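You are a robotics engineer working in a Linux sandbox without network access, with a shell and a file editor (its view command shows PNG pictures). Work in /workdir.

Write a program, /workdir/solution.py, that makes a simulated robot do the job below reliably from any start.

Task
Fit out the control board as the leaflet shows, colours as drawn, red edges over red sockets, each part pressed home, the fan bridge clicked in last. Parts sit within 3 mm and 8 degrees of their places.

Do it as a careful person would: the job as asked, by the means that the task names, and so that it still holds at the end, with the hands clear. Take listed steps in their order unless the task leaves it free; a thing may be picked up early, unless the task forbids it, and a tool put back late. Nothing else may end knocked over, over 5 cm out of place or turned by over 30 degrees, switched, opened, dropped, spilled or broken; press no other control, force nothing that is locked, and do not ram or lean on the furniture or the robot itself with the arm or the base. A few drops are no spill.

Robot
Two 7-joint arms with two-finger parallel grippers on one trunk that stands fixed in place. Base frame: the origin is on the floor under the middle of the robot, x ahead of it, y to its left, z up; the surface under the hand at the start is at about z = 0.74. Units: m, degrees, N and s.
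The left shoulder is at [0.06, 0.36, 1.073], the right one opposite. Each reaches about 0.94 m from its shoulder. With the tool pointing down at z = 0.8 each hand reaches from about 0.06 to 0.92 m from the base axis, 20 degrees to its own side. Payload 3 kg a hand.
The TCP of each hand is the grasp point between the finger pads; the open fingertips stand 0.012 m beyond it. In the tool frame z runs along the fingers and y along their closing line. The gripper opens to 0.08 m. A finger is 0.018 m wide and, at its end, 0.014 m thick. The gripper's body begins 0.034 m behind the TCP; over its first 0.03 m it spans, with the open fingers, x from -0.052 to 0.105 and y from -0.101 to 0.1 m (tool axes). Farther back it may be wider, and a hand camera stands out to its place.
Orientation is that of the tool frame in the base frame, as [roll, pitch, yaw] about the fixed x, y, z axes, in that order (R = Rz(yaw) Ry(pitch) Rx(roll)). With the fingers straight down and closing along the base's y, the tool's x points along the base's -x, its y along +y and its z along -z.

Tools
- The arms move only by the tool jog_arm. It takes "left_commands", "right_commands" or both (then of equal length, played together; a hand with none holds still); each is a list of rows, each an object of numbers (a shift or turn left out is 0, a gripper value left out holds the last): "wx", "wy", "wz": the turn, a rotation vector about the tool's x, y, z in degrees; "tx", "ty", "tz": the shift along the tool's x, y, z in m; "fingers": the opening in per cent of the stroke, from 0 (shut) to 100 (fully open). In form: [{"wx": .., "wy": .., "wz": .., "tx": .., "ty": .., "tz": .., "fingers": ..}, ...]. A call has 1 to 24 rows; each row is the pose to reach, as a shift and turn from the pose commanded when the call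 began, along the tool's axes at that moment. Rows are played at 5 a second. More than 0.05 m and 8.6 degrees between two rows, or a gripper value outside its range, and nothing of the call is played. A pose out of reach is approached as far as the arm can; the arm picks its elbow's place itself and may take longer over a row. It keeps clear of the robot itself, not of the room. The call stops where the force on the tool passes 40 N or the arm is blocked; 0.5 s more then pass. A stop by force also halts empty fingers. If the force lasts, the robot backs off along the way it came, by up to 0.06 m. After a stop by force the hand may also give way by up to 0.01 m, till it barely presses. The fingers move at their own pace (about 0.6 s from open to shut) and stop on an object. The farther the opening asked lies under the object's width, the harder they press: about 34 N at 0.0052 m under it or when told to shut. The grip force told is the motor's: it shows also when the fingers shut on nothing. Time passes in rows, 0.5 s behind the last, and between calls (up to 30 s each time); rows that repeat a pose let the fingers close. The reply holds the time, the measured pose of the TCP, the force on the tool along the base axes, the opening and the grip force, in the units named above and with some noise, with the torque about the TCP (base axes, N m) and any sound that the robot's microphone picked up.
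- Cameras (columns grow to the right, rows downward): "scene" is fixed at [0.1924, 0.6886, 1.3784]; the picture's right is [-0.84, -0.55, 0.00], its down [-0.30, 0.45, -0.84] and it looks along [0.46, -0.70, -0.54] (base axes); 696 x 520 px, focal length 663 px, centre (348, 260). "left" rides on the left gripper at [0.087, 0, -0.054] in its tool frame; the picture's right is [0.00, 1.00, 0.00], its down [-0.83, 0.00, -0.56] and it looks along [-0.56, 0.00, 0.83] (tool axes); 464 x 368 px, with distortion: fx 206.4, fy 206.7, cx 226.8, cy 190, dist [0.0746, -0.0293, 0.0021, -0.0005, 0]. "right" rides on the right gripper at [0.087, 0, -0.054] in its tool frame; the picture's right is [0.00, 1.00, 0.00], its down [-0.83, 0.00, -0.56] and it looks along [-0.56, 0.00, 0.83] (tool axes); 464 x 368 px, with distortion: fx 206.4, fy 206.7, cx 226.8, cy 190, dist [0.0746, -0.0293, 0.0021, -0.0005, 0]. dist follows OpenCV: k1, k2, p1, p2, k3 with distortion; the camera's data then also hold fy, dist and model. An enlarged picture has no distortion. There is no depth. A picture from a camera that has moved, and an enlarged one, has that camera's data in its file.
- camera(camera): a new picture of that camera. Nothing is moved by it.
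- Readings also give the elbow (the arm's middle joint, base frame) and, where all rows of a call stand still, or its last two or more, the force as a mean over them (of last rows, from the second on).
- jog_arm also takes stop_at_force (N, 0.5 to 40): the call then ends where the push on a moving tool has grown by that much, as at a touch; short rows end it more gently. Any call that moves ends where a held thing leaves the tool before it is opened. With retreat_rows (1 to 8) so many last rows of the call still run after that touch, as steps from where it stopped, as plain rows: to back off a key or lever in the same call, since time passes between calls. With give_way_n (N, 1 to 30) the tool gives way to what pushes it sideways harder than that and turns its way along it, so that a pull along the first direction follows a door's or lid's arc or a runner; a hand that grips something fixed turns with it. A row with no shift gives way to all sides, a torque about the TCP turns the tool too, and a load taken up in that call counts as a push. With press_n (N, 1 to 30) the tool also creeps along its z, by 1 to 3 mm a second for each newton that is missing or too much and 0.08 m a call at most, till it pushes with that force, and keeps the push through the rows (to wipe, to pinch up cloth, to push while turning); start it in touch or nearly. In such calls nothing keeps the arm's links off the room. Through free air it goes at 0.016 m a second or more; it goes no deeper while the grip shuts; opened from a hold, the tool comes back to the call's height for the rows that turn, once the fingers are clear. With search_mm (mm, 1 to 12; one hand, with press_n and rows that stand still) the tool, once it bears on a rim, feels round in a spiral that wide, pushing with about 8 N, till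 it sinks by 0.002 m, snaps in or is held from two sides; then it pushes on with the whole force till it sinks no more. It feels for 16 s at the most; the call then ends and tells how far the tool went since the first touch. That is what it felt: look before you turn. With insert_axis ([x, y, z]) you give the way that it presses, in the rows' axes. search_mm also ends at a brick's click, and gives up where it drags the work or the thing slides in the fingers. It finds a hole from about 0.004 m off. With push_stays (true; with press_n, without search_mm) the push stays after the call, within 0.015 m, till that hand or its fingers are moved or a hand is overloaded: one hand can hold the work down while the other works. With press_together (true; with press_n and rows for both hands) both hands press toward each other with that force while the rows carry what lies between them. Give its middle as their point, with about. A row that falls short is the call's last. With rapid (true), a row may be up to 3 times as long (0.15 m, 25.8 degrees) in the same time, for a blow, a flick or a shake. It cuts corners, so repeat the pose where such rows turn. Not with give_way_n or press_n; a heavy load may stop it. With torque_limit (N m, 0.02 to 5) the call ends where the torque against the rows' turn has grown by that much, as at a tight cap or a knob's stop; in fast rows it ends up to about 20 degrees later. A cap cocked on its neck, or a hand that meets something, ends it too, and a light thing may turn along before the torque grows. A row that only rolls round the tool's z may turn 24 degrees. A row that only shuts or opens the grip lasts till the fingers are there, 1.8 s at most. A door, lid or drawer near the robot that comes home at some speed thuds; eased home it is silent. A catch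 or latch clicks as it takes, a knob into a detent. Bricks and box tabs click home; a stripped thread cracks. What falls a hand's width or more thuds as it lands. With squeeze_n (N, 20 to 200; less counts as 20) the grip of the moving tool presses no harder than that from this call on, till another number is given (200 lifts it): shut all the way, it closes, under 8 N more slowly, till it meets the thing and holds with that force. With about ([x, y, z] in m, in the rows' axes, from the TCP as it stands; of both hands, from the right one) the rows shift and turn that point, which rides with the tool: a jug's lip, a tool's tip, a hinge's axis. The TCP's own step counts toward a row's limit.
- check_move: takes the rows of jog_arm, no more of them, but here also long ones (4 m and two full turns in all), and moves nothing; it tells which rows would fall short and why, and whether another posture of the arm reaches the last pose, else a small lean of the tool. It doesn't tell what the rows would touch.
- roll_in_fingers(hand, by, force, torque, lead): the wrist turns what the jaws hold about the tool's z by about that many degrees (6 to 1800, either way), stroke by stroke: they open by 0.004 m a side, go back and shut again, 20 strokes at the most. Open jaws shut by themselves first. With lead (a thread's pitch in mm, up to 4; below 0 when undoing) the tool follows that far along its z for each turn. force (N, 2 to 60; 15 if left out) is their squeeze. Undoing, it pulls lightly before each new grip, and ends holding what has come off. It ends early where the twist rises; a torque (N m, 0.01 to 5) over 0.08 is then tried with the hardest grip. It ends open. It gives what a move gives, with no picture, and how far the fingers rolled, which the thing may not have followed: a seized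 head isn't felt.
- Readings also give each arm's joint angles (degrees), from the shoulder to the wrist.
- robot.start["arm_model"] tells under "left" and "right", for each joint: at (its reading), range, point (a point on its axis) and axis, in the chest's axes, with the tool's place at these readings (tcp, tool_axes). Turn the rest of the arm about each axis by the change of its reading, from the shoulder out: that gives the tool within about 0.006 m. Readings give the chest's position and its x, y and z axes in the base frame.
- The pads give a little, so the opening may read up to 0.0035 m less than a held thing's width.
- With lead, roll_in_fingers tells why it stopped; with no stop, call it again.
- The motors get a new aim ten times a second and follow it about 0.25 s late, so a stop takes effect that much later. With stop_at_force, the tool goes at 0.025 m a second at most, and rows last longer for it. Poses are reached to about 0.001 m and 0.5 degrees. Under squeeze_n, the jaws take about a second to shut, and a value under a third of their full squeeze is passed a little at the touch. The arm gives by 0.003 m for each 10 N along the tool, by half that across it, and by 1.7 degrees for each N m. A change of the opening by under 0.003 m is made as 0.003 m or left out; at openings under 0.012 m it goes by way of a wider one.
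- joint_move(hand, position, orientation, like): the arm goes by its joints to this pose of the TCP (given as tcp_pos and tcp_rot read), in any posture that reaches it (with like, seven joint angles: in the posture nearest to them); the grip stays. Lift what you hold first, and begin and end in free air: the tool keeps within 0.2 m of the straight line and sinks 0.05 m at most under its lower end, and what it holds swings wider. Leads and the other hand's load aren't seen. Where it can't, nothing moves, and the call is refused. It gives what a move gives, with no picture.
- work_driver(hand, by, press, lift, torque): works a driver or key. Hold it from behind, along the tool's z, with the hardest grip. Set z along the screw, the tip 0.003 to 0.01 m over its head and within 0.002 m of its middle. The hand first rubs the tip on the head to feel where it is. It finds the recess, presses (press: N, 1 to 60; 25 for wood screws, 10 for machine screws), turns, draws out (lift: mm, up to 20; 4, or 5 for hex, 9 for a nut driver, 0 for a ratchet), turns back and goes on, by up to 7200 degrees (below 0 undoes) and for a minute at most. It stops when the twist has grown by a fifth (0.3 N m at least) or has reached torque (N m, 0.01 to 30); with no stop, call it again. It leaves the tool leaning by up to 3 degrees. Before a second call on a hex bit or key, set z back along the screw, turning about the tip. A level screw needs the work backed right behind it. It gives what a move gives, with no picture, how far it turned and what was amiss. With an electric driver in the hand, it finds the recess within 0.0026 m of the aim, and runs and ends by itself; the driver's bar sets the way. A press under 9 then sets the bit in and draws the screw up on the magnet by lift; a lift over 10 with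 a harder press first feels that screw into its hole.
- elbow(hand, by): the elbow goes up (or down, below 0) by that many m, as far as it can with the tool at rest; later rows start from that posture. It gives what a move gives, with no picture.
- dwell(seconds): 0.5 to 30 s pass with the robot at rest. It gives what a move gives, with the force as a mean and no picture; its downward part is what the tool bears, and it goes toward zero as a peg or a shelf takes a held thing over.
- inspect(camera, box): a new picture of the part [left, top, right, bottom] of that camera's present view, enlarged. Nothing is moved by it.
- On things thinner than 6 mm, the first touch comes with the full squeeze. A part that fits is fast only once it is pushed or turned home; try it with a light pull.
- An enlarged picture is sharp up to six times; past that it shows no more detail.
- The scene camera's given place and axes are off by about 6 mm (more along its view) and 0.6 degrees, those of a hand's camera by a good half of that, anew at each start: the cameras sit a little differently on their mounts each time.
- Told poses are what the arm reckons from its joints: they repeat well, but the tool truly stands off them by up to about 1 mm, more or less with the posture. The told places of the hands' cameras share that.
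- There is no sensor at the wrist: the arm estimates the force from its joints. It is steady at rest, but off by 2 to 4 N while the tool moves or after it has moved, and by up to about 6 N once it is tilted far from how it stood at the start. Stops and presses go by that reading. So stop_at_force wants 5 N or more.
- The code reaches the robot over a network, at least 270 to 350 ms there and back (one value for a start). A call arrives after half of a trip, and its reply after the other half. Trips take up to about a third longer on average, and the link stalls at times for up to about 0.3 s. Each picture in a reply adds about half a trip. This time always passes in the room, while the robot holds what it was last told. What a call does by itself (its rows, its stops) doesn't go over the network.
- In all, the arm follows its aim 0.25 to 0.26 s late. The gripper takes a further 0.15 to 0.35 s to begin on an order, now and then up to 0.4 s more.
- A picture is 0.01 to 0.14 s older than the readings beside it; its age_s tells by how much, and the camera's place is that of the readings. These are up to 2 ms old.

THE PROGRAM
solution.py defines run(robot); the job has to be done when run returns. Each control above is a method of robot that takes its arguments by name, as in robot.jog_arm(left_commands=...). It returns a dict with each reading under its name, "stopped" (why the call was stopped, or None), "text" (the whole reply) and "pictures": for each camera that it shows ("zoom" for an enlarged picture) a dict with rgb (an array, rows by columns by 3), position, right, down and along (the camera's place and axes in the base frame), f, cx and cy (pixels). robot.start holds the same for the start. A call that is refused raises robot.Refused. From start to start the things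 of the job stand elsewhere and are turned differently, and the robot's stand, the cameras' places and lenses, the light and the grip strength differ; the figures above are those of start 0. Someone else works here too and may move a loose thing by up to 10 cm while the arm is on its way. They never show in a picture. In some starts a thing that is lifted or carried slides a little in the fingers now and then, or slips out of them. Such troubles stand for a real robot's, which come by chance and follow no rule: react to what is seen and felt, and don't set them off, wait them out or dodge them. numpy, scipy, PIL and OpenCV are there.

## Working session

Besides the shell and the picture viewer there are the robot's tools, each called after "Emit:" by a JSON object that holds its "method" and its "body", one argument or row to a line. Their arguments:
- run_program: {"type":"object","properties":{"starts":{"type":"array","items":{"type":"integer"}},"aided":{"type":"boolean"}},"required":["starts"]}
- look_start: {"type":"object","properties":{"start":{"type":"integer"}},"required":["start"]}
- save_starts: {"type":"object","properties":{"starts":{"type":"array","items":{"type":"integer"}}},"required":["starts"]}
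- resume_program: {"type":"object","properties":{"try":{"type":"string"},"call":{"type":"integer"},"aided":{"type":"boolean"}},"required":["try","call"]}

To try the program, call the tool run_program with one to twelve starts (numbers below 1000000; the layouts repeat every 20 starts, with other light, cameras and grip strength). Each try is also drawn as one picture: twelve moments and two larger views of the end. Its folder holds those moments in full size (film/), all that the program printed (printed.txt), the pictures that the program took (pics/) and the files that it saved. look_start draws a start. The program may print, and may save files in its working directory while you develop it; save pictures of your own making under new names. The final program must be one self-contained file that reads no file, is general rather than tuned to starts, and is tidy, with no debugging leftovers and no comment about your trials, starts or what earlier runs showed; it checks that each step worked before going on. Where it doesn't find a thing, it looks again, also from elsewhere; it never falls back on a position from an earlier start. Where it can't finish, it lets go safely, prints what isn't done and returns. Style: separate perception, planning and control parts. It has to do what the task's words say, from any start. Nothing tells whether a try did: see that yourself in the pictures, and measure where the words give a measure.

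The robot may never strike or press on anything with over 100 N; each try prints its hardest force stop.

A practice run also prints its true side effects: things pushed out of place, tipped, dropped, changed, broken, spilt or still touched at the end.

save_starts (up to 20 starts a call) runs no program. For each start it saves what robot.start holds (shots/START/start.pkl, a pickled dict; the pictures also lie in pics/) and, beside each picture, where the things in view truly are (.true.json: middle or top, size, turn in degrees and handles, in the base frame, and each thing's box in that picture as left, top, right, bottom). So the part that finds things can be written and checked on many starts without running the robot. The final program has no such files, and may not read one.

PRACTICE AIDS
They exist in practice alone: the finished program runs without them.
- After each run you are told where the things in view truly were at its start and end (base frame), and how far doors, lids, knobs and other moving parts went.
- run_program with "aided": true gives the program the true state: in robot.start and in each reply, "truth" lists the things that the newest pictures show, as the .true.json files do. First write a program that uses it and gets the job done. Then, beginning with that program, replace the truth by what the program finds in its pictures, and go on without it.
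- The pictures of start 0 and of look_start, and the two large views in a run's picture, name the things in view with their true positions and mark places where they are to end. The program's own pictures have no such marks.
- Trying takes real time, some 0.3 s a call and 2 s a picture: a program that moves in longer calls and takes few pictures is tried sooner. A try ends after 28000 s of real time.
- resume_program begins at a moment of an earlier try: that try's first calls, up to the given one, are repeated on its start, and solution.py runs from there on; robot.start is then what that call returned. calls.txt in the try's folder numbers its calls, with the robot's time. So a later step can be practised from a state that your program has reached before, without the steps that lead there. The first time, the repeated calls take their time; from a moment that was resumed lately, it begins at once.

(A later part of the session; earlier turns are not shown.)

Emit:
{"method": "run_program", "body": {
  "starts": [40,41,26,51,30,33,34,36,37,38,39,44],
  "aided": true
}}

```text
start 40: the program ran to its end; ended at 1309 s after 560 calls; force stops 0; side effects: none; picture: runs/021_start40/film.png
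truly, at the start (base frame, m): stepper driver middle [0.811, 0.308, 0.749], turned 140.0 degrees; terminal plug middle [0.711, 0.244, 0.751], turned 55.0 degrees; relay middle [0.71, 0.125, 0.762], turned -131.0 degrees; stepper driver middle [0.508, 0.162, 0.749], turned -142.0 degrees; terminal plug middle [0.538, -0.042, 0.747], turned -77.0 degrees; stepper driver middle [0.587, 0.024, 0.749], turned -85.0 degrees; blade fuse middle [0.57, -0.216, 0.756], turned -86.0 degrees; stepper driver middle [0.738, -0.17, 0.752], turned -94.0 degrees; firmware stick middle [0.578, -0.319, 0.766], turned -86.0 degrees; radio module middle [0.674, -0.393, 0.75], turned -67.0 degrees; blade fuse middle [0.63, -0.263, 0.756], turned -86.0 degrees; fan bridge middle [0.808, -0.375, 0.763], turned -89.0 degrees; parts holder middle [0.602, -0.266, 0.748], turned -86.0 degrees; parts holder middle [0.665, 0.167, 0.746], turned -88.0 degrees
truly, at the end (base frame, m): stepper driver middle [0.725, -0.066, 0.771], turned -90.0 degrees; terminal plug middle [0.668, 0.298, 0.748], turned 164.0 degrees; relay middle [0.735, 0.309, 0.762], turned 90.0 degrees; stepper driver middle [0.725, -0.002, 0.771], turned -90.0 degrees; terminal plug middle [0.538, -0.042, 0.747], turned -77.0 degrees; stepper driver middle [0.725, -0.034, 0.771], turned -90.0 degrees; blade fuse middle [0.57, -0.216, 0.756], turned -86.0 degrees; stepper driver middle [0.725, -0.098, 0.771], turned -90.0 degrees; firmware stick middle [0.578, -0.319, 0.766], turned -86.0 degrees; radio module middle [0.681, -0.09, 0.769], turned -90.0 degrees; blade fuse middle [0.63, -0.263, 0.756], turned -86.0 degrees; fan bridge middle [0.808, -0.375, 0.763], turned -89.0 degrees; parts holder middle [0.602, -0.266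, 0.748], turned -86.0 degrees
Trouble: the relay did not click home.
Trouble: the relay did not click home.
Trouble: the relay did not click home.
Trouble: the relay did not click home.
Trouble: the relay did not click home.
Trouble: the relay did not click home.
Trouble: the relay did not click home.
Trouble: the relay did not click home.
Trouble: the relay did not click home.
Trouble: the relay did not click home.
Trouble: the relay did not click home.
Trouble: the relay did not click home.
Trouble: the relay did not click home.
Trouble: the relay did not click home.
Stopped: the relay could not be fitted
Not fitted: relay, terminal plug, terminal plug, yellow fuse, red fuse, firmware stick, fan bridge

start 41: the program ran to its end; ended at 1302 s after 624 calls; force stops 0; side effects: none; picture: runs/021_start41/film.png
truly, at the start (base frame, m): stepper driver middle [0.334, 0.055, 0.749], turned 124.0 degrees; terminal plug middle [0.618, 0.159, 0.747], turned -36.0 degrees; relay middle [0.689, 0.341, 0.748], turned 33.0 degrees; stepper driver middle [0.475, 0.177, 0.753], turned 169.0 degrees; terminal plug middle [0.417, -0.044, 0.747], turned -38.0 degrees; stepper driver middle [0.641, 0.104, 0.749], turned -106.0 degrees; blade fuse middle [0.369, -0.25, 0.756], turned -67.0 degrees; stepper driver middle [0.409, -0.136, 0.749], turned -156.0 degrees; firmware stick middle [0.411, -0.345, 0.766], turned -67.0 degrees; radio module middle [0.46, -0.338, 0.754], turned -67.0 degrees; blade fuse middle [0.441, -0.275, 0.756], turned -67.0 degrees; fan bridge middle [0.746, -0.241, 0.763], turned 159.0 degrees; parts holder middle [0.503, 0.202, 0.746], turned -94.0 degrees; leaflet middle [0.779, 0.061, 0.873], turned -89.0 degrees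; parts holder middle [0.416, -0.286, 0.748], turned -67.0 degrees
truly, at the end (base frame, m): stepper driver middle [0.575, -0.066, 0.771], turned -90.0 degrees; terminal plug middle [0.483, -0.012, 0.77], turned -90.0 degrees; relay middle [0.533, 0.012, 0.775], turned 90.0 degrees; stepper driver middle [0.575, -0.034, 0.771], turned -90.0 degrees; terminal plug middle [0.483, 0.026, 0.77], turned -90.0 degrees; stepper driver middle [0.575, -0.098, 0.771], turned -90.0 degrees; blade fuse middle [0.486, -0.092, 0.77], turned -90.0 degrees; stepper driver middle [0.575, -0.002, 0.771], turned -90.0 degrees; firmware stick middle [0.505, -0.131, 0.781], turned -90.0 degrees; radio module middle [0.531, -0.09, 0.769], turned -90.0 degrees; blade fuse middle [0.486, -0.054, 0.77], turned -90.0 degrees; fan bridge middle [0.575, -0.05, 0.781], turned -90.0 degrees; parts holder middle [0.416, -0.286, 0.748], turned -67.0 degrees; parts holder middle [0.503, 0.202, 0.746], turned -94.0 degrees; folded teal t-shirt middle [0.543, 0.638, 0.769], turned -89.0 degrees; folded teal t-shirt middle [0.55, 0.641, 0.749], turned -91.0 degrees
Trouble: the blue stepper driver did not click home.
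Trouble: the gold stepper driver did not click home.
Trouble: the terminal plug slipped out of the fingers.
Trouble: the terminal plug has shifted in the fingers.
Trouble: the terminal plug did not click home.
All parts are fitted.

start 26: the program ran to its end; ended at 1042 s after 495 calls; force stops 0; side effects: none; picture: runs/021_start26/film.png
truly, at the start (base frame, m): stepper driver middle [0.588, 0.158, 0.751], turned 91.0 degrees; terminal plug middle [0.653, 0.048, 0.747], turned -28.0 degrees; relay middle [0.436, -0.15, 0.748], turned 91.0 degrees; stepper driver middle [0.655, 0.163, 0.749], turned 24.0 degrees; terminal plug middle [0.467, -0.103, 0.747], turned -126.0 degrees; stepper driver middle [0.681, -0.125, 0.749], turned -120.0 degrees; blade fuse middle [0.492, -0.354, 0.756], turned -94.0 degrees; stepper driver middle [0.417, -0.242, 0.749], turned -38.0 degrees; firmware stick middle [0.485, -0.458, 0.766], turned -94.0 degrees; radio module middle [0.399, -0.403, 0.75], turned -128.0 degrees; blade fuse middle [0.545, -0.41, 0.756], turned -94.0 degrees; fan bridge middle [0.645, -0.435, 0.763], turned -100.0 degrees; parts holder middle [0.533, 0.069, 0.746], turned -89.0 degrees; parts holder middle [0.517, -0.408, 0.748], turned -94.0 degrees; leaflet middle [0.859, -0.097, 0.873], turned -105.0 degrees
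truly, at the end (base frame, m): stepper driver middle [0.625, -0.166, 0.771], turned -90.0 degrees; terminal plug middle [0.532, -0.074, 0.77], turned -90.0 degrees; relay middle [0.583, -0.087, 0.775], turned 90.0 degrees; stepper driver middle [0.625, -0.102, 0.771], turned -90.0 degrees; terminal plug middle [0.533, -0.112, 0.77], turned -90.0 degrees; stepper driver middle [0.625, -0.198, 0.771], turned -90.0 degrees; blade fuse middle [0.536, -0.192, 0.77], turned -89.0 degrees; stepper driver middle [0.625, -0.134, 0.771], turned -90.0 degrees; firmware stick middle [0.555, -0.231, 0.781], turned -90.0 degrees; radio module middle [0.581, -0.19, 0.769], turned -89.0 degrees; blade fuse middle [0.536, -0.153, 0.77], turned -90.0 degrees; fan bridge middle [0.625, -0.15, 0.781], turned -90.0 degrees; parts holder middle [0.517, -0.408, 0.748], turned -94.0 degrees; folded teal t-shirt middle [0.593, 0.538, 0.769], turned -89.0 degrees
All parts are fitted.

start 51: the program ran to its end; ended at 1068 s after 521 calls; force stops 0; side effects: none; picture: runs/021_start51/film.png
truly, at the start (base frame, m): stepper driver middle [0.523, -0.046, 0.749], turned -61.0 degrees; terminal plug middle [0.458, 0.047, 0.747], turned -138.0 degrees; relay middle [0.735, -0.004, 0.748], turned 178.0 degrees; stepper driver middle [0.592, 0.158, 0.753], turned 137.0 degrees; terminal plug middle [0.495, 0.147, 0.747], turned -142.0 degrees; stepper driver middle [0.657, 0.111, 0.749], turned -27.0 degrees; blade fuse middle [0.487, -0.199, 0.756], turned -112.0 degrees; stepper driver middle [0.636, -0.437, 0.749], turned -35.0 degrees; firmware stick middle [0.448, -0.295, 0.766], turned -112.0 degrees; radio module middle [0.488, -0.088, 0.75], turned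 -154.0 degrees; blade fuse middle [0.52, -0.268, 0.756], turned -112.0 degrees; fan bridge middle [0.656, -0.28, 0.763], turned -100.0 degrees; parts holder middle [0.636, 0.232, 0.746], turned -87.0 degrees; parts holder middle [0.494, -0.257, 0.748], turned -112.0 degrees; leaflet middle [0.873, -0.081, 0.873], turned -87.0 degrees
truly, at the end (base frame, m): stepper driver middle [0.675, -0.066, 0.771], turned -90.0 degrees; terminal plug middle [0.583, 0.026, 0.77], turned -90.0 degrees; relay middle [0.633, 0.012, 0.775], turned 90.0 degrees; stepper driver middle [0.675, -0.098, 0.771], turned -90.0 degrees; terminal plug middle [0.583, -0.012, 0.77], turned -90.0 degrees; stepper driver middle [0.675, -0.034, 0.771], turned -90.0 degrees; blade fuse middle [0.586, -0.092, 0.77], turned -90.0 degrees; stepper driver middle [0.675, -0.002, 0.771], turned -90.0 degrees; firmware stick middle [0.605, -0.131, 0.781], turned -89.0 degrees; radio module middle [0.631, -0.09, 0.769], turned -90.0 degrees; blade fuse middle [0.586, -0.054, 0.77], turned -90.0 degrees; fan bridge middle [0.675, -0.05, 0.781], turned -90.0 degrees; parts holder middle [0.493, -0.257, 0.748], turned -112.0 degrees; parts holder middle [0.636, 0.232, 0.746], turned -87.0 degrees; folded teal t-shirt middle [0.643, 0.638, 0.769], turned -89.0 degrees
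Trouble: the blue stepper driver has shifted in the fingers.
Trouble: the blue stepper driver has shifted in the fingers.
All parts are fitted.

start 30: the program ran to its end; ended at 1081 s after 531 calls; force stops 0; side effects: none; picture: runs/021_start30/film.png
truly, at the start (base frame, m): stepper driver middle [0.705, 0.16, 0.749], turned 5.0 degrees; terminal plug middle [0.548, 0.234, 0.747], turned -22.0 degrees; relay middle [0.551, 0.174, 0.752], turned 148.0 degrees; stepper driver middle [0.401, 0.014, 0.749], turned -106.0 degrees; terminal plug middle [0.454, 0.006, 0.747], turned 105.0 degrees; stepper driver middle [0.458, 0.198, 0.749], turned -144.0 degrees; blade fuse middle [0.42, -0.289, 0.756], turned -73.0 degrees; stepper driver middle [0.451, -0.196, 0.749], turned -148.0 degrees; firmware stick middle [0.45, -0.389, 0.766], turned -73.0 degrees; radio module middle [0.436, -0.138, 0.75], turned 13.0 degrees; blade fuse middle [0.489, -0.323, 0.756], turned -73.0 degrees; fan bridge middle [0.675, -0.465, 0.763], turned 123.0 degrees; parts holder middle [0.462, -0.331, 0.748], turned -73.0 degrees; parts holder middle [0.552, 0.115, 0.746], turned -90.0 degrees; leaflet middle [0.823, -0.1, 0.873], turned -90.0 degrees
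truly, at the end (base frame, m): stepper driver middle [0.625, -0.116, 0.772], turned -90.0 degrees; terminal plug middle [0.533, -0.024, 0.77], turned -90.0 degrees; relay middle [0.583, -0.038, 0.775], turned -90.0 degrees; stepper driver middle [0.625, -0.084, 0.771], turned -90.0 degrees; terminal plug middle [0.533, -0.062, 0.77], turned -90.0 degrees; stepper driver middle [0.625, -0.052, 0.771], turned -90.0 degrees; blade fuse middle [0.536, -0.142, 0.77], turned -90.0 degrees; stepper driver middle [0.625, -0.147, 0.771], turned -90.0 degrees; firmware stick middle [0.555, -0.181, 0.78], turned -90.0 degrees; radio module middle [0.581, -0.14, 0.769], turned -90.0 degrees; blade fuse middle [0.536, -0.104, 0.77], turned -90.0 degrees; fan bridge middle [0.625, -0.1, 0.781], turned -90.0 degrees; parts holder middle [0.462, -0.331, 0.748], turned -73.0 degrees; folded teal t-shirt middle [0.593, 0.588, 0.769], turned -89.0 degrees; folded teal t-shirt middle [0.6, 0.591, 0.749], turned -91.0 degrees; parts holder middle [0.552, 0.115, 0.746], turned -90.0 degrees
Trouble: the blue stepper driver slipped out of the fingers.
Trouble: the blue stepper driver has shifted in the fingers.
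Trouble: the relay has shifted in the fingers.
All parts are fitted.

start 33: the program ran to its end; ended at 1018 s after 517 calls; force stops 0; side effects: none; picture: runs/021_start33/film.png
truly, at the start (base frame, m): stepper driver middle [0.702, 0.071, 0.749], turned -157.0 degrees; terminal plug middle [0.489, 0.085, 0.747], turned -108.0 degrees; relay middle [0.471, -0.093, 0.748], turned 56.0 degrees; stepper driver middle [0.516, -0.04, 0.749], turned 32.0 degrees; terminal plug middle [0.779, 0.141, 0.747], turned -133.0 degrees; stepper driver middle [0.735, 0.148, 0.749], turned 0.0 degrees; blade fuse middle [0.472, -0.3, 0.756], turned -80.0 degrees; stepper driver middle [0.434, -0.035, 0.749], turned 30.0 degrees; firmware stick middle [0.491, -0.402, 0.766], turned -80.0 degrees; radio module middle [0.584, -0.49, 0.75], turned 45.0 degrees; blade fuse middle [0.537, -0.341, 0.756], turned -80.0 degrees; fan bridge middle [0.778, -0.446, 0.763], turned 169.0 degrees; parts holder middle [0.509, -0.346, 0.748], turned -80.0 degrees; parts holder middle [0.615, 0.135, 0.746], turned -90.0 degrees
truly, at the end (base frame, m): stepper driver middle [0.675, -0.116, 0.772], turned -90.0 degrees; terminal plug middle [0.582, -0.024, 0.77], turned -90.0 degrees; relay middle [0.633, -0.038, 0.775], turned 90.0 degrees; stepper driver middle [0.675, -0.084, 0.771], turned -90.0 degrees; terminal plug middle [0.583, -0.062, 0.77], turned -90.0 degrees; stepper driver middle [0.675, -0.052, 0.771], turned -90.0 degrees; blade fuse middle [0.586, -0.142, 0.77], turned -89.0 degrees; stepper driver middle [0.675, -0.148, 0.771], turned -90.0 degrees; firmware stick middle [0.605, -0.181, 0.781], turned -90.0 degrees; radio module middle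 [0.631, -0.14, 0.769], turned -90.0 degrees; blade fuse middle [0.586, -0.104, 0.77], turned -90.0 degrees; fan bridge middle [0.675, -0.1, 0.781], turned -90.0 degrees; parts holder middle [0.509, -0.346, 0.748], turned -80.0 degrees; folded teal t-shirt middle [0.643, 0.588, 0.769], turned -89.0 degrees
Trouble: the radio module is no longer where it was.
All parts are fitted.

start 34: the program ran to its end; ended at 982 s after 476 calls; force stops 0; side effects: none; picture: runs/021_start34/film.png
truly, at the start (base frame, m): stepper driver middle [0.497, 0.118, 0.749], turned -17.0 degrees; terminal plug middle [0.79, 0.194, 0.747], turned 81.0 degrees; relay middle [0.734, 0.277, 0.76], turned -93.0 degrees; stepper driver middle [0.742, 0.105, 0.749], turned 30.0 degrees; terminal plug middle [0.638, 0.176, 0.751], turned 166.0 degrees; stepper driver middle [0.511, 0.194, 0.749], turned -61.0 degrees; blade fuse middle [0.55, -0.25, 0.756], turned -81.0 degrees; stepper driver middle [0.538, -0.103, 0.749], turned -53.0 degrees; firmware stick middle [0.566, -0.352, 0.766], turned -81.0 degrees; radio module middle [0.543, -0.173, 0.75], turned 37.0 degrees; blade fuse middle [0.613, -0.292, 0.756], turned -81.0 degrees; fan bridge middle [0.772, -0.327, 0.763], turned -95.0 degrees; parts holder middle [0.691, 0.223, 0.746], turned -97.0 degrees; parts holder middle [0.585, -0.297, 0.748], turned -81.0 degrees
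truly, at the end (base frame, m): stepper driver middle [0.725, -0.066, 0.771], turned -90.0 degrees; terminal plug middle [0.632, 0.026, 0.77], turned -90.0 degrees; relay middle [0.683, 0.012, 0.775], turned -90.0 degrees; stepper driver middle [0.725, -0.098, 0.771], turned -90.0 degrees; terminal plug middle [0.633, -0.012, 0.77], turned -90.0 degrees; stepper driver middle [0.725, -0.002, 0.772], turned -90.0 degrees; blade fuse middle [0.636, -0.092, 0.77], turned -89.0 degrees; stepper driver middle [0.725, -0.034, 0.771], turned -90.0 degrees; firmware stick middle [0.655, -0.131, 0.78], turned -90.0 degrees; radio module middle [0.681, -0.09, 0.769], turned -90.0 degrees; blade fuse middle [0.636, -0.054, 0.77], turned -89.0 degrees; fan bridge middle [0.725, -0.05, 0.781], turned -90.0 degrees; parts holder middle [0.585, -0.297, 0.748], turned -81.0 degrees
Trouble: the relay did not click home.
All parts are fitted.

start 36: the program ran to its end; ended at 1184 s after 588 calls; force stops 0; side effects: none; picture: runs/021_start36/film.png
truly, at the start (base frame, m): stepper driver middle [0.539, 0.186, 0.749], turned -160.0 degrees; terminal plug middle [0.541, -0.169, 0.747], turned -83.0 degrees; relay middle [0.58, 0.101, 0.748], turned -160.0 degrees; stepper driver middle [0.51, -0.102, 0.749], turned 12.0 degrees; terminal plug middle [0.794, 0.237, 0.747], turned -82.0 degrees; stepper driver middle [0.531, 0.121, 0.749], turned 106.0 degrees; blade fuse middle [0.567, -0.276, 0.756], turned -86.0 degrees; stepper driver middle [0.532, 0.013, 0.749], turned 84.0 degrees; firmware stick middle [0.573, -0.38, 0.766], turned -86.0 degrees; radio module middle [0.479, -0.225, 0.75], turned 44.0 degrees; blade fuse middle [0.626,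 -0.325, 0.756], turned -86.0 degrees; fan bridge middle [0.881, -0.382, 0.763], turned 163.0 degrees; parts holder middle [0.665, 0.185, 0.746], turned -90.0 degrees; parts holder middle [0.598, -0.327, 0.748], turned -86.0 degrees; leaflet middle [0.892, -0.04, 0.873], turned -95.0 degrees
truly, at the end (base frame, m): stepper driver middle [0.725, -0.066, 0.771], turned -90.0 degrees; terminal plug middle [0.633, 0.026, 0.77], turned -90.0 degrees; relay middle [0.683, 0.012, 0.775], turned -90.0 degrees; stepper driver middle [0.725, -0.002, 0.772], turned -90.0 degrees; terminal plug middle [0.633, -0.012, 0.77], turned -90.0 degrees; stepper driver middle [0.725, -0.098, 0.771], turned -90.0 degrees; blade fuse middle [0.636, -0.092, 0.77], turned -90.0 degrees; stepper driver middle [0.725, -0.034, 0.771], turned -90.0 degrees; firmware stick middle [0.655, -0.131, 0.781], turned -90.0 degrees; radio module middle [0.681, -0.09, 0.769], turned -90.0 degrees; blade fuse middle [0.636, -0.054, 0.77], turned -91.0 degrees; fan bridge middle [0.725, -0.05, 0.781], turned -90.0 degrees; parts holder middle [0.599, -0.327, 0.748], turned -86.0 degrees
Trouble: no free way for the right hand.
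Trouble: no free way for the right hand.
Trouble: no free way for the right hand.
Trouble: no free way for the right hand.
Trouble: the blue stepper driver did not click home.
Trouble: the terminal plug slipped out of the fingers.
All parts are fitted.

start 37: the program ran to its end; ended at 1491 s after 729 calls; force stops 0; side effects: none; picture: runs/021_start37/film.png
truly, at the start (base frame, m): stepper driver middle [0.705, 0.117, 0.749], turned -112.0 degrees; terminal plug middle [0.744, -0.136, 0.747], turned 9.0 degrees; relay middle [0.573, 0.215, 0.752], turned 73.0 degrees; stepper driver middle [0.506, 0.255, 0.749], turned 170.0 degrees; terminal plug middle [0.806, 0.241, 0.747], turned -17.0 degrees; stepper driver middle [0.536, 0.038, 0.749], turned -105.0 degrees; blade fuse middle [0.544, -0.244, 0.756], turned -92.0 degrees; stepper driver middle [0.432, -0.072, 0.749], turned -146.0 degrees; firmware stick middle [0.54, -0.348, 0.766], turned -92.0 degrees; radio module middle [0.439, -0.233, 0.75], turned 123.0 degrees; blade fuse middle [0.598, -0.299, 0.756], turned -92.0 degrees; fan bridge middle [0.714, -0.276, 0.763], turned 102.0 degrees; parts holder middle [0.57, -0.297, 0.748], turned -92.0 degrees; parts holder middle [0.615, 0.185, 0.746], turned -90.0 degrees; leaflet middle [0.895, -0.059, 0.873], turned -86.0 degrees
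truly, at the end (base frame, m): stepper driver middle [0.675, -0.066, 0.771], turned -90.0 degrees; terminal plug middle [0.582, -0.012, 0.77], turned -90.0 degrees; relay middle [0.633, 0.012, 0.775], turned -90.0 degrees; stepper driver middle [0.675, -0.002, 0.771], turned -90.0 degrees; terminal plug middle [0.583, 0.026, 0.77], turned -90.0 degrees; stepper driver middle [0.675, -0.098, 0.771], turned -90.0 degrees; blade fuse middle [0.586, -0.092, 0.77], turned -90.0 degrees; stepper driver middle [0.675, -0.034, 0.771], turned -90.0 degrees; firmware stick middle [0.605, -0.131, 0.78], turned -91.0 degrees; radio module middle [0.631, -0.09, 0.769], turned -90.0 degrees; blade fuse middle [0.586, -0.054, 0.77], turned -90.0 degrees; fan bridge middle [0.675, -0.05, 0.781], turned 90.0 degrees; parts holder middle [0.57, -0.297, 0.748], turned -92.0 degrees; parts holder middle [0.615, 0.185, 0.746], turned -90.0 degrees; folded teal t-shirt middle [0.644, 0.638, 0.769], turned -89.0 degrees
Trouble: the gold stepper driver slipped out of the fingers.
Trouble: the gold stepper driver has shifted in the fingers.
Trouble: the relay slipped out of the fingers.
Trouble: the terminal plug slipped out of the fingers.
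Trouble: the fan bridge is no longer where it was.
All parts are fitted.

start 38: the program ran to its end; ended at 1173 s after 539 calls; force stops 0; side effects: none; picture: runs/021_start38/film.png
truly, at the start (base frame, m): stepper driver middle [0.634, 0.076, 0.751], turned 40.0 degrees; terminal plug middle [0.539, -0.084, 0.747], turned -18.0 degrees; relay middle [0.714, 0.173, 0.76], turned -85.0 degrees; stepper driver middle [0.518, 0.064, 0.749], turned 41.0 degrees; terminal plug middle [0.485, 0.149, 0.747], turned 44.0 degrees; stepper driver middle [0.499, -0.008, 0.749], turned 125.0 degrees; blade fuse middle [0.548, -0.23, 0.756], turned -90.0 degrees; stepper driver middle [0.699, -0.248, 0.749], turned 112.0 degrees; firmware stick middle [0.549, -0.334, 0.766], turned -90.0 degrees; radio module middle [0.745, 0.098, 0.75], turned 93.0 degrees; blade fuse middle [0.604, -0.282, 0.756], turned -90.0 degrees; fan bridge middle [0.841, -0.299, 0.763], turned 178.0 degrees; parts holder middle [0.576, -0.282, 0.748], turned -90.0 degrees; parts holder middle [0.689, 0.212, 0.746], turned -88.0 degrees
truly, at the end (base frame, m): stepper driver middle [0.725, -0.066, 0.772], turned -89.0 degrees; terminal plug middle [0.633, -0.012, 0.77], turned -90.0 degrees; relay middle [0.683, 0.012, 0.775], turned -90.0 degrees; stepper driver middle [0.725, -0.034, 0.771], turned -90.0 degrees; terminal plug middle [0.632, 0.026, 0.77], turned -90.0 degrees; stepper driver middle [0.725, -0.098, 0.771], turned -90.0 degrees; blade fuse middle [0.636, -0.092, 0.77], turned -89.0 degrees; stepper driver middle [0.725, -0.002, 0.771], turned -90.0 degrees; firmware stick middle [0.655, -0.131, 0.78], turned -90.0 degrees; radio module middle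 [0.681, -0.09, 0.769], turned -90.0 degrees; blade fuse middle [0.636, -0.054, 0.77], turned -90.0 degrees; fan bridge middle [0.725, -0.05, 0.781], turned -90.0 degrees; parts holder middle [0.576, -0.282, 0.748], turned -90.0 degrees
Trouble: the blue stepper driver has shifted in the fingers.
Trouble: the blue stepper driver is no longer where it was.
All parts are fitted.

start 39: the program ran to its end; ended at 1041 s after 493 calls; force stops 0; side effects: none; picture: runs/021_start39/film.png
truly, at the start (base frame, m): stepper driver middle [0.785, 0.121, 0.749], turned 19.0 degrees; terminal plug middle [0.53, -0.024, 0.747], turned -145.0 degrees; relay middle [0.718, 0.155, 0.75], turned -139.0 degrees; stepper driver middle [0.551, 0.104, 0.749], turned 160.0 degrees; terminal plug middle [0.743, 0.069, 0.747], turned 48.0 degrees; stepper driver middle [0.479, -0.103, 0.749], turned 166.0 degrees; blade fuse middle [0.587, -0.283, 0.756], turned -90.0 degrees; stepper driver middle [0.532, -0.164, 0.749], turned -78.0 degrees; firmware stick middle [0.587, -0.387, 0.766], turned -90.0 degrees; radio module middle [0.538, -0.453, 0.75], turned -2.0 degrees; blade fuse middle [0.643, -0.335, 0.756], turned -90.0 degrees; fan bridge middle [0.831, -0.421, 0.763], turned -165.0 degrees; parts holder middle [0.649, 0.136, 0.746], turned -86.0 degrees; parts holder middle [0.615, -0.335, 0.748], turned -90.0 degrees
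truly, at the end (base frame, m): stepper driver middle [0.725, -0.116, 0.771], turned -90.0 degrees; terminal plug middle [0.633, -0.024, 0.77], turned -90.0 degrees; relay middle [0.683, -0.038, 0.775], turned -90.0 degrees; stepper driver middle [0.725, -0.148, 0.771], turned -90.0 degrees; terminal plug middle [0.633, -0.062, 0.77], turned -90.0 degrees; stepper driver middle [0.725, -0.052, 0.772], turned -90.0 degrees; blade fuse middle [0.636, -0.142, 0.77], turned -89.0 degrees; stepper driver middle [0.725, -0.084, 0.771], turned -90.0 degrees; firmware stick middle [0.655, -0.181, 0.78], turned -90.0 degrees; radio module middle [0.681, -0.14, 0.769], turned -90.0 degrees; blade fuse middle [0.636, -0.104, 0.77], turned -90.0 degrees; fan bridge middle [0.725, -0.1, 0.781], turned -90.0 degrees; parts holder middle [0.615, -0.335, 0.748], turned -90.0 degrees
Trouble: the blue stepper driver has shifted in the fingers.
All parts are fitted.

start 44: the program ran to its end; ended at 1025 s after 501 calls; force stops 0; side effects: none; picture: runs/021_start44/film.png
truly, at the start (base frame, m): stepper driver middle [0.369, 0.056, 0.749], turned -60.0 degrees; terminal plug middle [0.373, -0.151, 0.747], turned -54.0 degrees; relay middle [0.29, -0.156, 0.748], turned -21.0 degrees; stepper driver middle [0.317, 0.094, 0.749], turned 5.0 degrees; terminal plug middle [0.465, 0.082, 0.747], turned -140.0 degrees; stepper driver middle [0.344, 0.287, 0.749], turned 101.0 degrees; blade fuse middle [0.333, -0.25, 0.756], turned -80.0 degrees; stepper driver middle [0.274, -0.075, 0.749], turned -155.0 degrees; firmware stick middle [0.351, -0.352, 0.766], turned -80.0 degrees; radio module middle [0.376, -0.067, 0.75], turned 114.0 degrees;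 blade fuse middle [0.397, -0.291, 0.756], turned -80.0 degrees; fan bridge middle [0.496, -0.304, 0.763], turned -94.0 degrees; leaflet middle [0.714, -0.104, 0.873], turned -90.0 degrees; parts holder middle [0.465, 0.185, 0.746], turned -90.0 degrees; parts holder middle [0.369, -0.296, 0.748], turned -80.0 degrees
truly, at the end (base frame, m): stepper driver middle [0.525, -0.066, 0.771], turned -90.0 degrees; terminal plug middle [0.433, 0.026, 0.77], turned -90.0 degrees; relay middle [0.483, 0.012, 0.775], turned 90.0 degrees; stepper driver middle [0.525, -0.002, 0.771], turned -90.0 degrees; terminal plug middle [0.433, -0.012, 0.77], turned -90.0 degrees; stepper driver middle [0.525, -0.098, 0.771], turned -90.0 degrees; blade fuse middle [0.436, -0.092, 0.77], turned -90.0 degrees; stepper driver middle [0.525, -0.034, 0.771], turned -90.0 degrees; firmware stick middle [0.455, -0.131, 0.781], turned -90.0 degrees; radio module middle [0.481, -0.09, 0.769], turned -90.0 degrees; blade fuse middle [0.436, -0.054, 0.77], turned -90.0 degrees; fan bridge middle [0.525, -0.05, 0.781], turned -90.0 degrees; parts holder middle [0.37, -0.296, 0.748], turned -80.0 degrees; folded teal t-shirt middle [0.493, 0.638, 0.769], turned -89.0 degrees; parts holder middle [0.465, 0.185, 0.746], turned -90.0 degrees
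Trouble: the terminal plug has shifted in the fingers.
Trouble: the terminal plug did not click home.
All parts are fitted.
```

```bash
cd /workdir; ls; wc -l src/*.py; cat dev/build.sh; cat dev/lg.sh; ls runs | tail -20
```

```text
data
dev
pics
runs
shots
solution.py
src
start0
v
   106 src/00_head.py
    98 src/10_shape.py
   158 src/12_things.py
   224 src/20_view.py
    57 src/22_fit.py
   140 src/24_search.py
   177 src/26_layout.py
    60 src/30_scene.py
   185 src/32_eyes.py
    80 src/40_arm.py
   169 src/42_room.py
   379 src/44_plan.py
   101 src/50_body.py
   183 src/52_scout.py
   288 src/54_fitter.py
  2405 total
#!/bin/bash
# builds dev/sol.py from src/*; with an argument also writes solution.py (plus optional extra dev file)
cd /workdir; cat src/*.py > dev/sol.py
if [ "$1" = final ]; then cp dev/sol.py solution.py; elif [ -n "$1" ]; then cat dev/sol.py "$@" > solution.py; fi
#!/bin/bash
# lg.sh RUN from to : compact log
awk -v a=${2:-0} -v b=${3:-1e9} '($1+0>=a && $1+0<=b) || $1+0==0' /workdir/runs/$1/log.txt | sed -E "s/\"(left|right) joints allow[^\"]*\",? ?//; s/it sank and bears again.*one/sank/; s/blue stepper driver/blue/; s/gold stepper driver/gold/; s/tool went since the first touch/went/" | grep -v "} \[\] " | grep -v "shut " | cut -c1-${4:-200}
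020_start24
020_start25
020_start27
020_start28
020_start29
020_start31
020_start32
020_start35
021_start26
021_start30
021_start33
021_start34
021_start36
021_start37
021_start38
021_start39
021_start40
021_start41
021_start44
021_start51
```

```bash
cd /workdir; cat src/54_fitter.py
```

```text
# ======================================================================================
# Control: picking up, handing over and seating
# ======================================================================================

LAST_LOOK = 0.035
TOUCH = 9


class Fitter(Scout):
    def measure_load(self, hand):
        """Sees how the part really sits between the fingers."""
        load, expected = self.body.loads[hand], self.body.held(hand)
        middle = apply(expected, load.kind.shape.centre)
        view = self.eyes.look(hand, None if load.kind is BRIDGE else middle, 0.05, self.scene.things())
        tool = self.body.tool(hand)
        match = self.eyes.in_hand(load.kind, view, tool, tool @ inverse(load.grip.tool))
        if match is None:
            self.body.set_fingers(hand, 0)
            self.check_load(hand)
            raise Trouble(f"the {load.kind.name} does not show between the fingers")
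        load.grip = Grip(inverse(match.frame) @ tool, load.grip.width)

    def close_on(self, hand, kind, frame, grip):
        """Goes down round a part, feeling for anything in the way, and takes hold of it."""
        body, start = self.body, self.body.tool(hand)
        if body.jog(hand, frame @ grip.tool, stop_at_force=TOUCH):
            body.set_fingers(hand, 0)
            if grip.width * 0.4 < body.width(hand) < grip.opening - MM:
                body.loads[hand] = Load(kind, Grip(inverse(frame) @ body.tool(hand), grip.width), body.width(hand))
                return
            body.set_fingers(hand, grip.opening)
        body.jog(hand, backed(start, LAST_LOOK))
        self.planner.failed.append(frame @ grip.tool)
        raise Trouble(f"the {hand} hand got no hold of the {kind.name}")

    def approach(self, part, stance, opening, away):
        """Brings a hand close to a loose part, and gives the part's pose as it shows from there."""
        body, hand, kind = self.body, stance.hand, part.kind
        self.go_alone(hand, stance.hover)
        body.jog(hand, backed(stance.tool, away), opening)
        view = self.eyes.look(hand, None if kind is BRIDGE else part.middle, 0.06, self.scene.things(part))
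        match = self.eyes.confirm(kind, view, part.frame, np.array([1.5, 1.5, 0.5]) * MM, 1.5)
        self.scene.loose.remove(part)
        self.unsure = True
        if match is None:
            body.jog(hand, backed(stance.tool, HOVER))
            raise Trouble(f"the {kind.name} is no longer where it was")
        return match.frame

    def find_again(self, kind, point):
        part = self.examine(point, [kind])
        self.unsure = part is None
        if part:
            self.scene.loose.append(part)

    def slide(self, part, push):
        """Pushes a part out of a tight place with the shut fingers."""
        body, hand = self.body, push.stance.hand
        frame = self.approach(part, push.stance, 0, HOVER)
        start = shifted(push.stance.tool, (apply(frame, part.shape.centre) - part.middle) * [1, 1, 0])
        self.planner.failed.append(push.stance.tool)
        body.jog(hand, backed(start, 0.025))
        if body.jog(hand, start, stop_at_force=TOUCH):
            body.jog(hand, shifted(start, push.shift), pace=0.005, stop_at_force=TOUCH)
            body.jog(hand, shifted(body.tool(hand), -4 * MM * unit(push.shift)))
        gone = (body.tool(hand) - start)[:3, 3] * [1, 1, 0]
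        body.jog(hand, backed(body.tool(hand), HOVER), pace=0.015)
        self.find_again(part.kind, part.middle + gone)

    def lift_off(self, hand, holder):
        """Lifts a part a little; where its holder comes along, it sets both down again and says no."""
        body, start = self.body, self.body.tool(hand)
        part = part_at(body.loads[hand].kind, body.held(hand))
        before = holder and self.eyes.look(hand, part.frame[:3, 3], 0.07)
        body.jog(hand, shifted(start, 0.015 * UP), pace=0.005)
        self.check_load(hand)
        if holder and came_along(before, self.eyes.look(hand, body.held(hand)[:3, 3], 0.07), holder, part) > 0.6:
            body.jog(hand, start, pace=0.003, stop_at_force=TOUCH)
            return False
        return True

    def pull_out(self, hand, holder):
        """Lifts a part while the other hand holds its holder down; tells whether it came free."""
        body, other = self.body, OTHER[hand]
        limbs = self.planner.limbs(hand, body.posture(hand), body.width(hand))
        limbs += gripper_at(shifted(body.tool(hand), 0.02 * UP), body.width(hand))
        stance = self.planner.steadying(other, holder, body.held(hand)[:3, 3], limbs)
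        body.set_fingers(other, 0)
        if stance is None or not self.attempt(self.travel, other, stance.hover):
            return False
        try:
            body.jog(other, backed(stance.tool, 0.015))
            body.jog(other, stance.tool, stop_at_force=TOUCH)
            body.press(other, -UP, 25, push_stays=True)
            return self.lift_off(hand, holder)
        finally:
            body.jog(other, backed(body.tool(other), HOVER), pace=0.01)
            self.rest(other)

    def pick_up(self, part, pick):
        body, hand, kind = self.body, pick.stance.hand, part.kind
        frame = self.approach(part, pick.stance, pick.grip.opening, LAST_LOOK)
        body.jog(hand, backed(frame @ pick.grip.tool, 0.022))
        self.close_on(hand, kind, frame, pick.grip)
        self.unsure = False
        holder = self.scene.holder_of(part_at(kind, frame))
        if not self.lift_off(hand, holder) and not self.pull_out(hand, holder):
            self.planner.failed.append(pick.stance.tool)
            self.unsure = True
            self.let_go(hand, pick.grip.opening)
            raise Trouble(f"the {kind.name} is stuck in its holder")
        body.jog(hand, shifted(body.tool(hand), 0.025 * UP), pace=0.013)
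        self.check_load(hand)
        self.measure_load(hand)

    def pass_over(self, meeting):
        body, giver, taker, top = self.body, meeting.giver.hand, meeting.taker.hand, meeting.top
        load = body.loads[giver]
        for posture in self.planner.beneath(meeting.giver, body.posture(giver), load) + [meeting.giver.posture]:
            self.go_alone(giver, posture)
        planned = body.held(giver)
        self.measure_load(giver)
        if not alike(body.held(giver), planned, 3 * MM, 6):
            raise Trouble(f"the {load.kind.name} has shifted in the fingers")
        body.set_fingers(taker, top.opening)
        self.travel(taker, meeting.taker.hover)
        body.jog(taker, backed(body.held(giver) @ top.tool, LAST_LOOK))
        self.check_load(giver)
        view = self.eyes.look(taker, apply(body.held(giver), load.kind.shape.centre), 0.055, self.scene.things())
        match = self.eyes.in_hand(load.kind, view, body.tool(giver), body.held(giver), own=False)
        if match is None or not alike(match.frame, body.held(giver), 9 * MM, 8):
            body.jog(taker, backed(body.tool(taker), LAST_LOOK))
            self.planner.failed.append(meeting.taker.tool)
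            self.rest(taker)
            self.measure_load(giver)
            raise Trouble(f"the {load.kind.name} did not sit in the {giver} hand as expected")
        body.jog(taker, backed(match.frame @ top.tool, 0.022))
        self.close_on(taker, load.kind, match.frame, top)
        self.let_go(giver, load.grip.opening)
        self.check_load(taker)
        self.rest(giver)
        self.measure_load(taker)

    def put_down(self, hand, stance):
        body, load = self.body, self.body.loads[hand]
        if stance is None:
            raise Trouble(f"no place to put the {load.kind.name} down")
        self.planner.failed.append(stance.tool)
        self.go_alone(hand, stance.hover)
        body.jog(hand, shifted(stance.tool, 0.012 * UP), pace=0.02)
        self.check_load(hand)
        body.jog(hand, shifted(stance.tool, -0.5 * MM * UP), pace=0.002, stop_at_force=6)
        middle = apply(body.held(hand), load.kind.shape.centre)
        self.let_go(hand, load.grip.opening + 6 * MM)
        self.find_again(load.kind, middle)

    def let_go(self, hand, opening):
        self.body.release(hand, opening)
        self.body.jog(hand, backed(self.body.tool(hand), HOVER), pace=0.015)

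    def sits(self, hand, kind, seat):
        """Whether a look from where the hand is shows the part in its place."""
        middle = apply(seat, kind.shape.centre)
        view = self.eyes.look(hand, None if kind is BRIDGE else middle, 0.06, self.scene.things())
        match = self.eyes.confirm(kind, view, seat, np.array([0.7, 0.7, 1.5]) * MM, 2)
        return match is not None and alike(match.frame, seat, 4.5 * MM, 7)

    def seat(self, stance, socket):
        """Sets the held part into its socket and presses it home."""
        body, hand = self.body, stance.hand
        load = body.loads[hand]
        kind, depth = load.kind, -load.kind.shape.low[2]
        self.go_alone(hand, stance.hover)
        body.jog(hand, shifted(stance.tool, (depth + 0.014) * UP), pace=0.02)
        self.check_load(hand)
        self.measure_load(hand)
        view = self.eyes.look(hand, None, None, self.scene.seated)
        view.block(kind.shape, body.held(hand))
        board = self.eyes.fit_board(view)
        as_seen = np.eye(4) if board is None else board @ inverse(self.scene.board.frame)
        seat = as_seen @ min(self.planner.seats(kind, socket), key=lambda seat: angle_of(inverse(seat) @ body.held(hand)))
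        if angle_of(inverse(seat) @ body.held(hand)) > 12:
            body.jog(hand, shifted(body.tool(hand), 0.04 * UP), pace=0.02)
            raise Trouble(f"the {kind.name} has turned in the fingers")
        above = shifted(seat @ load.grip.tool, (depth + 0.004) * UP)
        body.jog(hand, above, pace=0.01)
        self.check_load(hand)
        clicked = body.press(hand, -UP, 25 if load.tries == 1 else 30, search_mm=3)
        if not clicked and distance(body.held(hand)[:3, 3], seat[:3, 3]) < 3 * MM:
            clicked = body.press(hand, -UP, 30)
        if not clicked:
            body.jog(hand, shifted(body.tool(hand), (depth + 0.006) * UP), pace=0.003)
            body.jog(hand, shifted(above, 0.04 * UP), pace=0.02)
            self.check_load(hand)
            self.measure_load(hand)
            raise Trouble(f"the {kind.name} did not click home")
        self.let_go(hand, load.grip.opening - 2 * MM)
        if not self.sits(hand, kind, seat):
            for posture, _ in self.planner.viewpoints(hand, seat[:3, 3], [(yaw, 0, 0.2) for yaw in (0, 50, -50)]):
                self.travel(hand, posture)
                self.open_wide(hand)
                if self.sits(hand, kind, seat):
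                    break
            else:
                self.unsure = True
                raise Trouble(f"the {kind.name} clicked, but does not show in its place")
        self.scene.seated.append(part_at(kind, inverse(as_seen) @ seat))

    def fetch(self, kind, socket):
        """Picks up the part of this kind that lies best, or first slides one to where it can be picked up."""
        if self.unsure:
            self.survey()
        parts, ways = [part for part in self.scene.loose if part.kind is kind], []
        for plan, action in ((self.planner.pick, self.pick_up), (self.planner.push, self.slide)):
            if all(way.merit < -1.9 for _, _, way in ways):
                ways += [(action, part, way) for part in parts if (way := plan(part, socket))]
        if not ways:
            self.unsure = True
            raise Trouble(f"no {kind.name} is within reach")
        action, part, way = max(ways, key=lambda entry: entry[2].merit)
        action(part, way)

    def advance(self, kind, socket):
        """Does the next thing that brings a part of this kind toward its socket."""
        hand = next((hand for hand in HANDS if self.body.loads[hand]), None)
        if hand is None:
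            return self.fetch(kind, socket)
        load = self.body.loads[hand]
        load.tries += 1
        if load.tries <= 4:
            stance = self.planner.seating(hand, kind, load.grip, socket)
            if stance:
                return self.seat(stance, socket)
            meeting = self.planner.handover(hand, kind, load.grip, socket)
            if meeting:
                return self.pass_over(meeting)
        return self.put_down(hand, self.planner.putting_down(hand, load, self.body.held(hand)[:3, 3], socket))

    @staticmethod
    def attempt(action, *arguments):
        """Whether the action went through."""
        try:
            action(*arguments)
        except Trouble as trouble:
            print(f"Trouble: {trouble}.")
            return False
        return True

    def fit(self, kind, socket):
        """Carries out one step of the leaflet."""
        done, troubles = len(self.scene.seated), 0
        for _ in range(45):
            troubles += not self.attempt(self.advance, kind, socket)
            if len(self.scene.seated) > done:
                return
            if troubles == 14:
                break
        raise Trouble(f"the {kind.name} could not be fitted")

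    def withdraw(self):
        """Lays down what is still held, and takes both hands away from the work."""
        for hand, load in self.body.loads.items():
            if load:
                stances = self.planner.lay_downs(hand, load, self.body.held(hand)[:3, 3])
                self.attempt(self.put_down, hand, next(stances, None))
        for hand in HANDS:
            self.attempt(self.rest, hand)


# ======================================================================================
# The job
# ======================================================================================

def run(robot):
    fitter = Fitter(robot)
    try:
        fitter.find_board()
        for hand in HANDS:
            fitter.calibrate(hand)
        for kind, socket in zip(STEPS, fitter.read_board()):
            fitter.fit(kind, socket)
    except Trouble as trouble:
        print(f"Stopped: {trouble}")
    fitter.withdraw()
    undone = [kind.name for kind in STEPS[len(fitter.scene.seated):]]
    print(f"Not fitted: {', '.join(undone)}" if undone else "All parts are fitted.")
```

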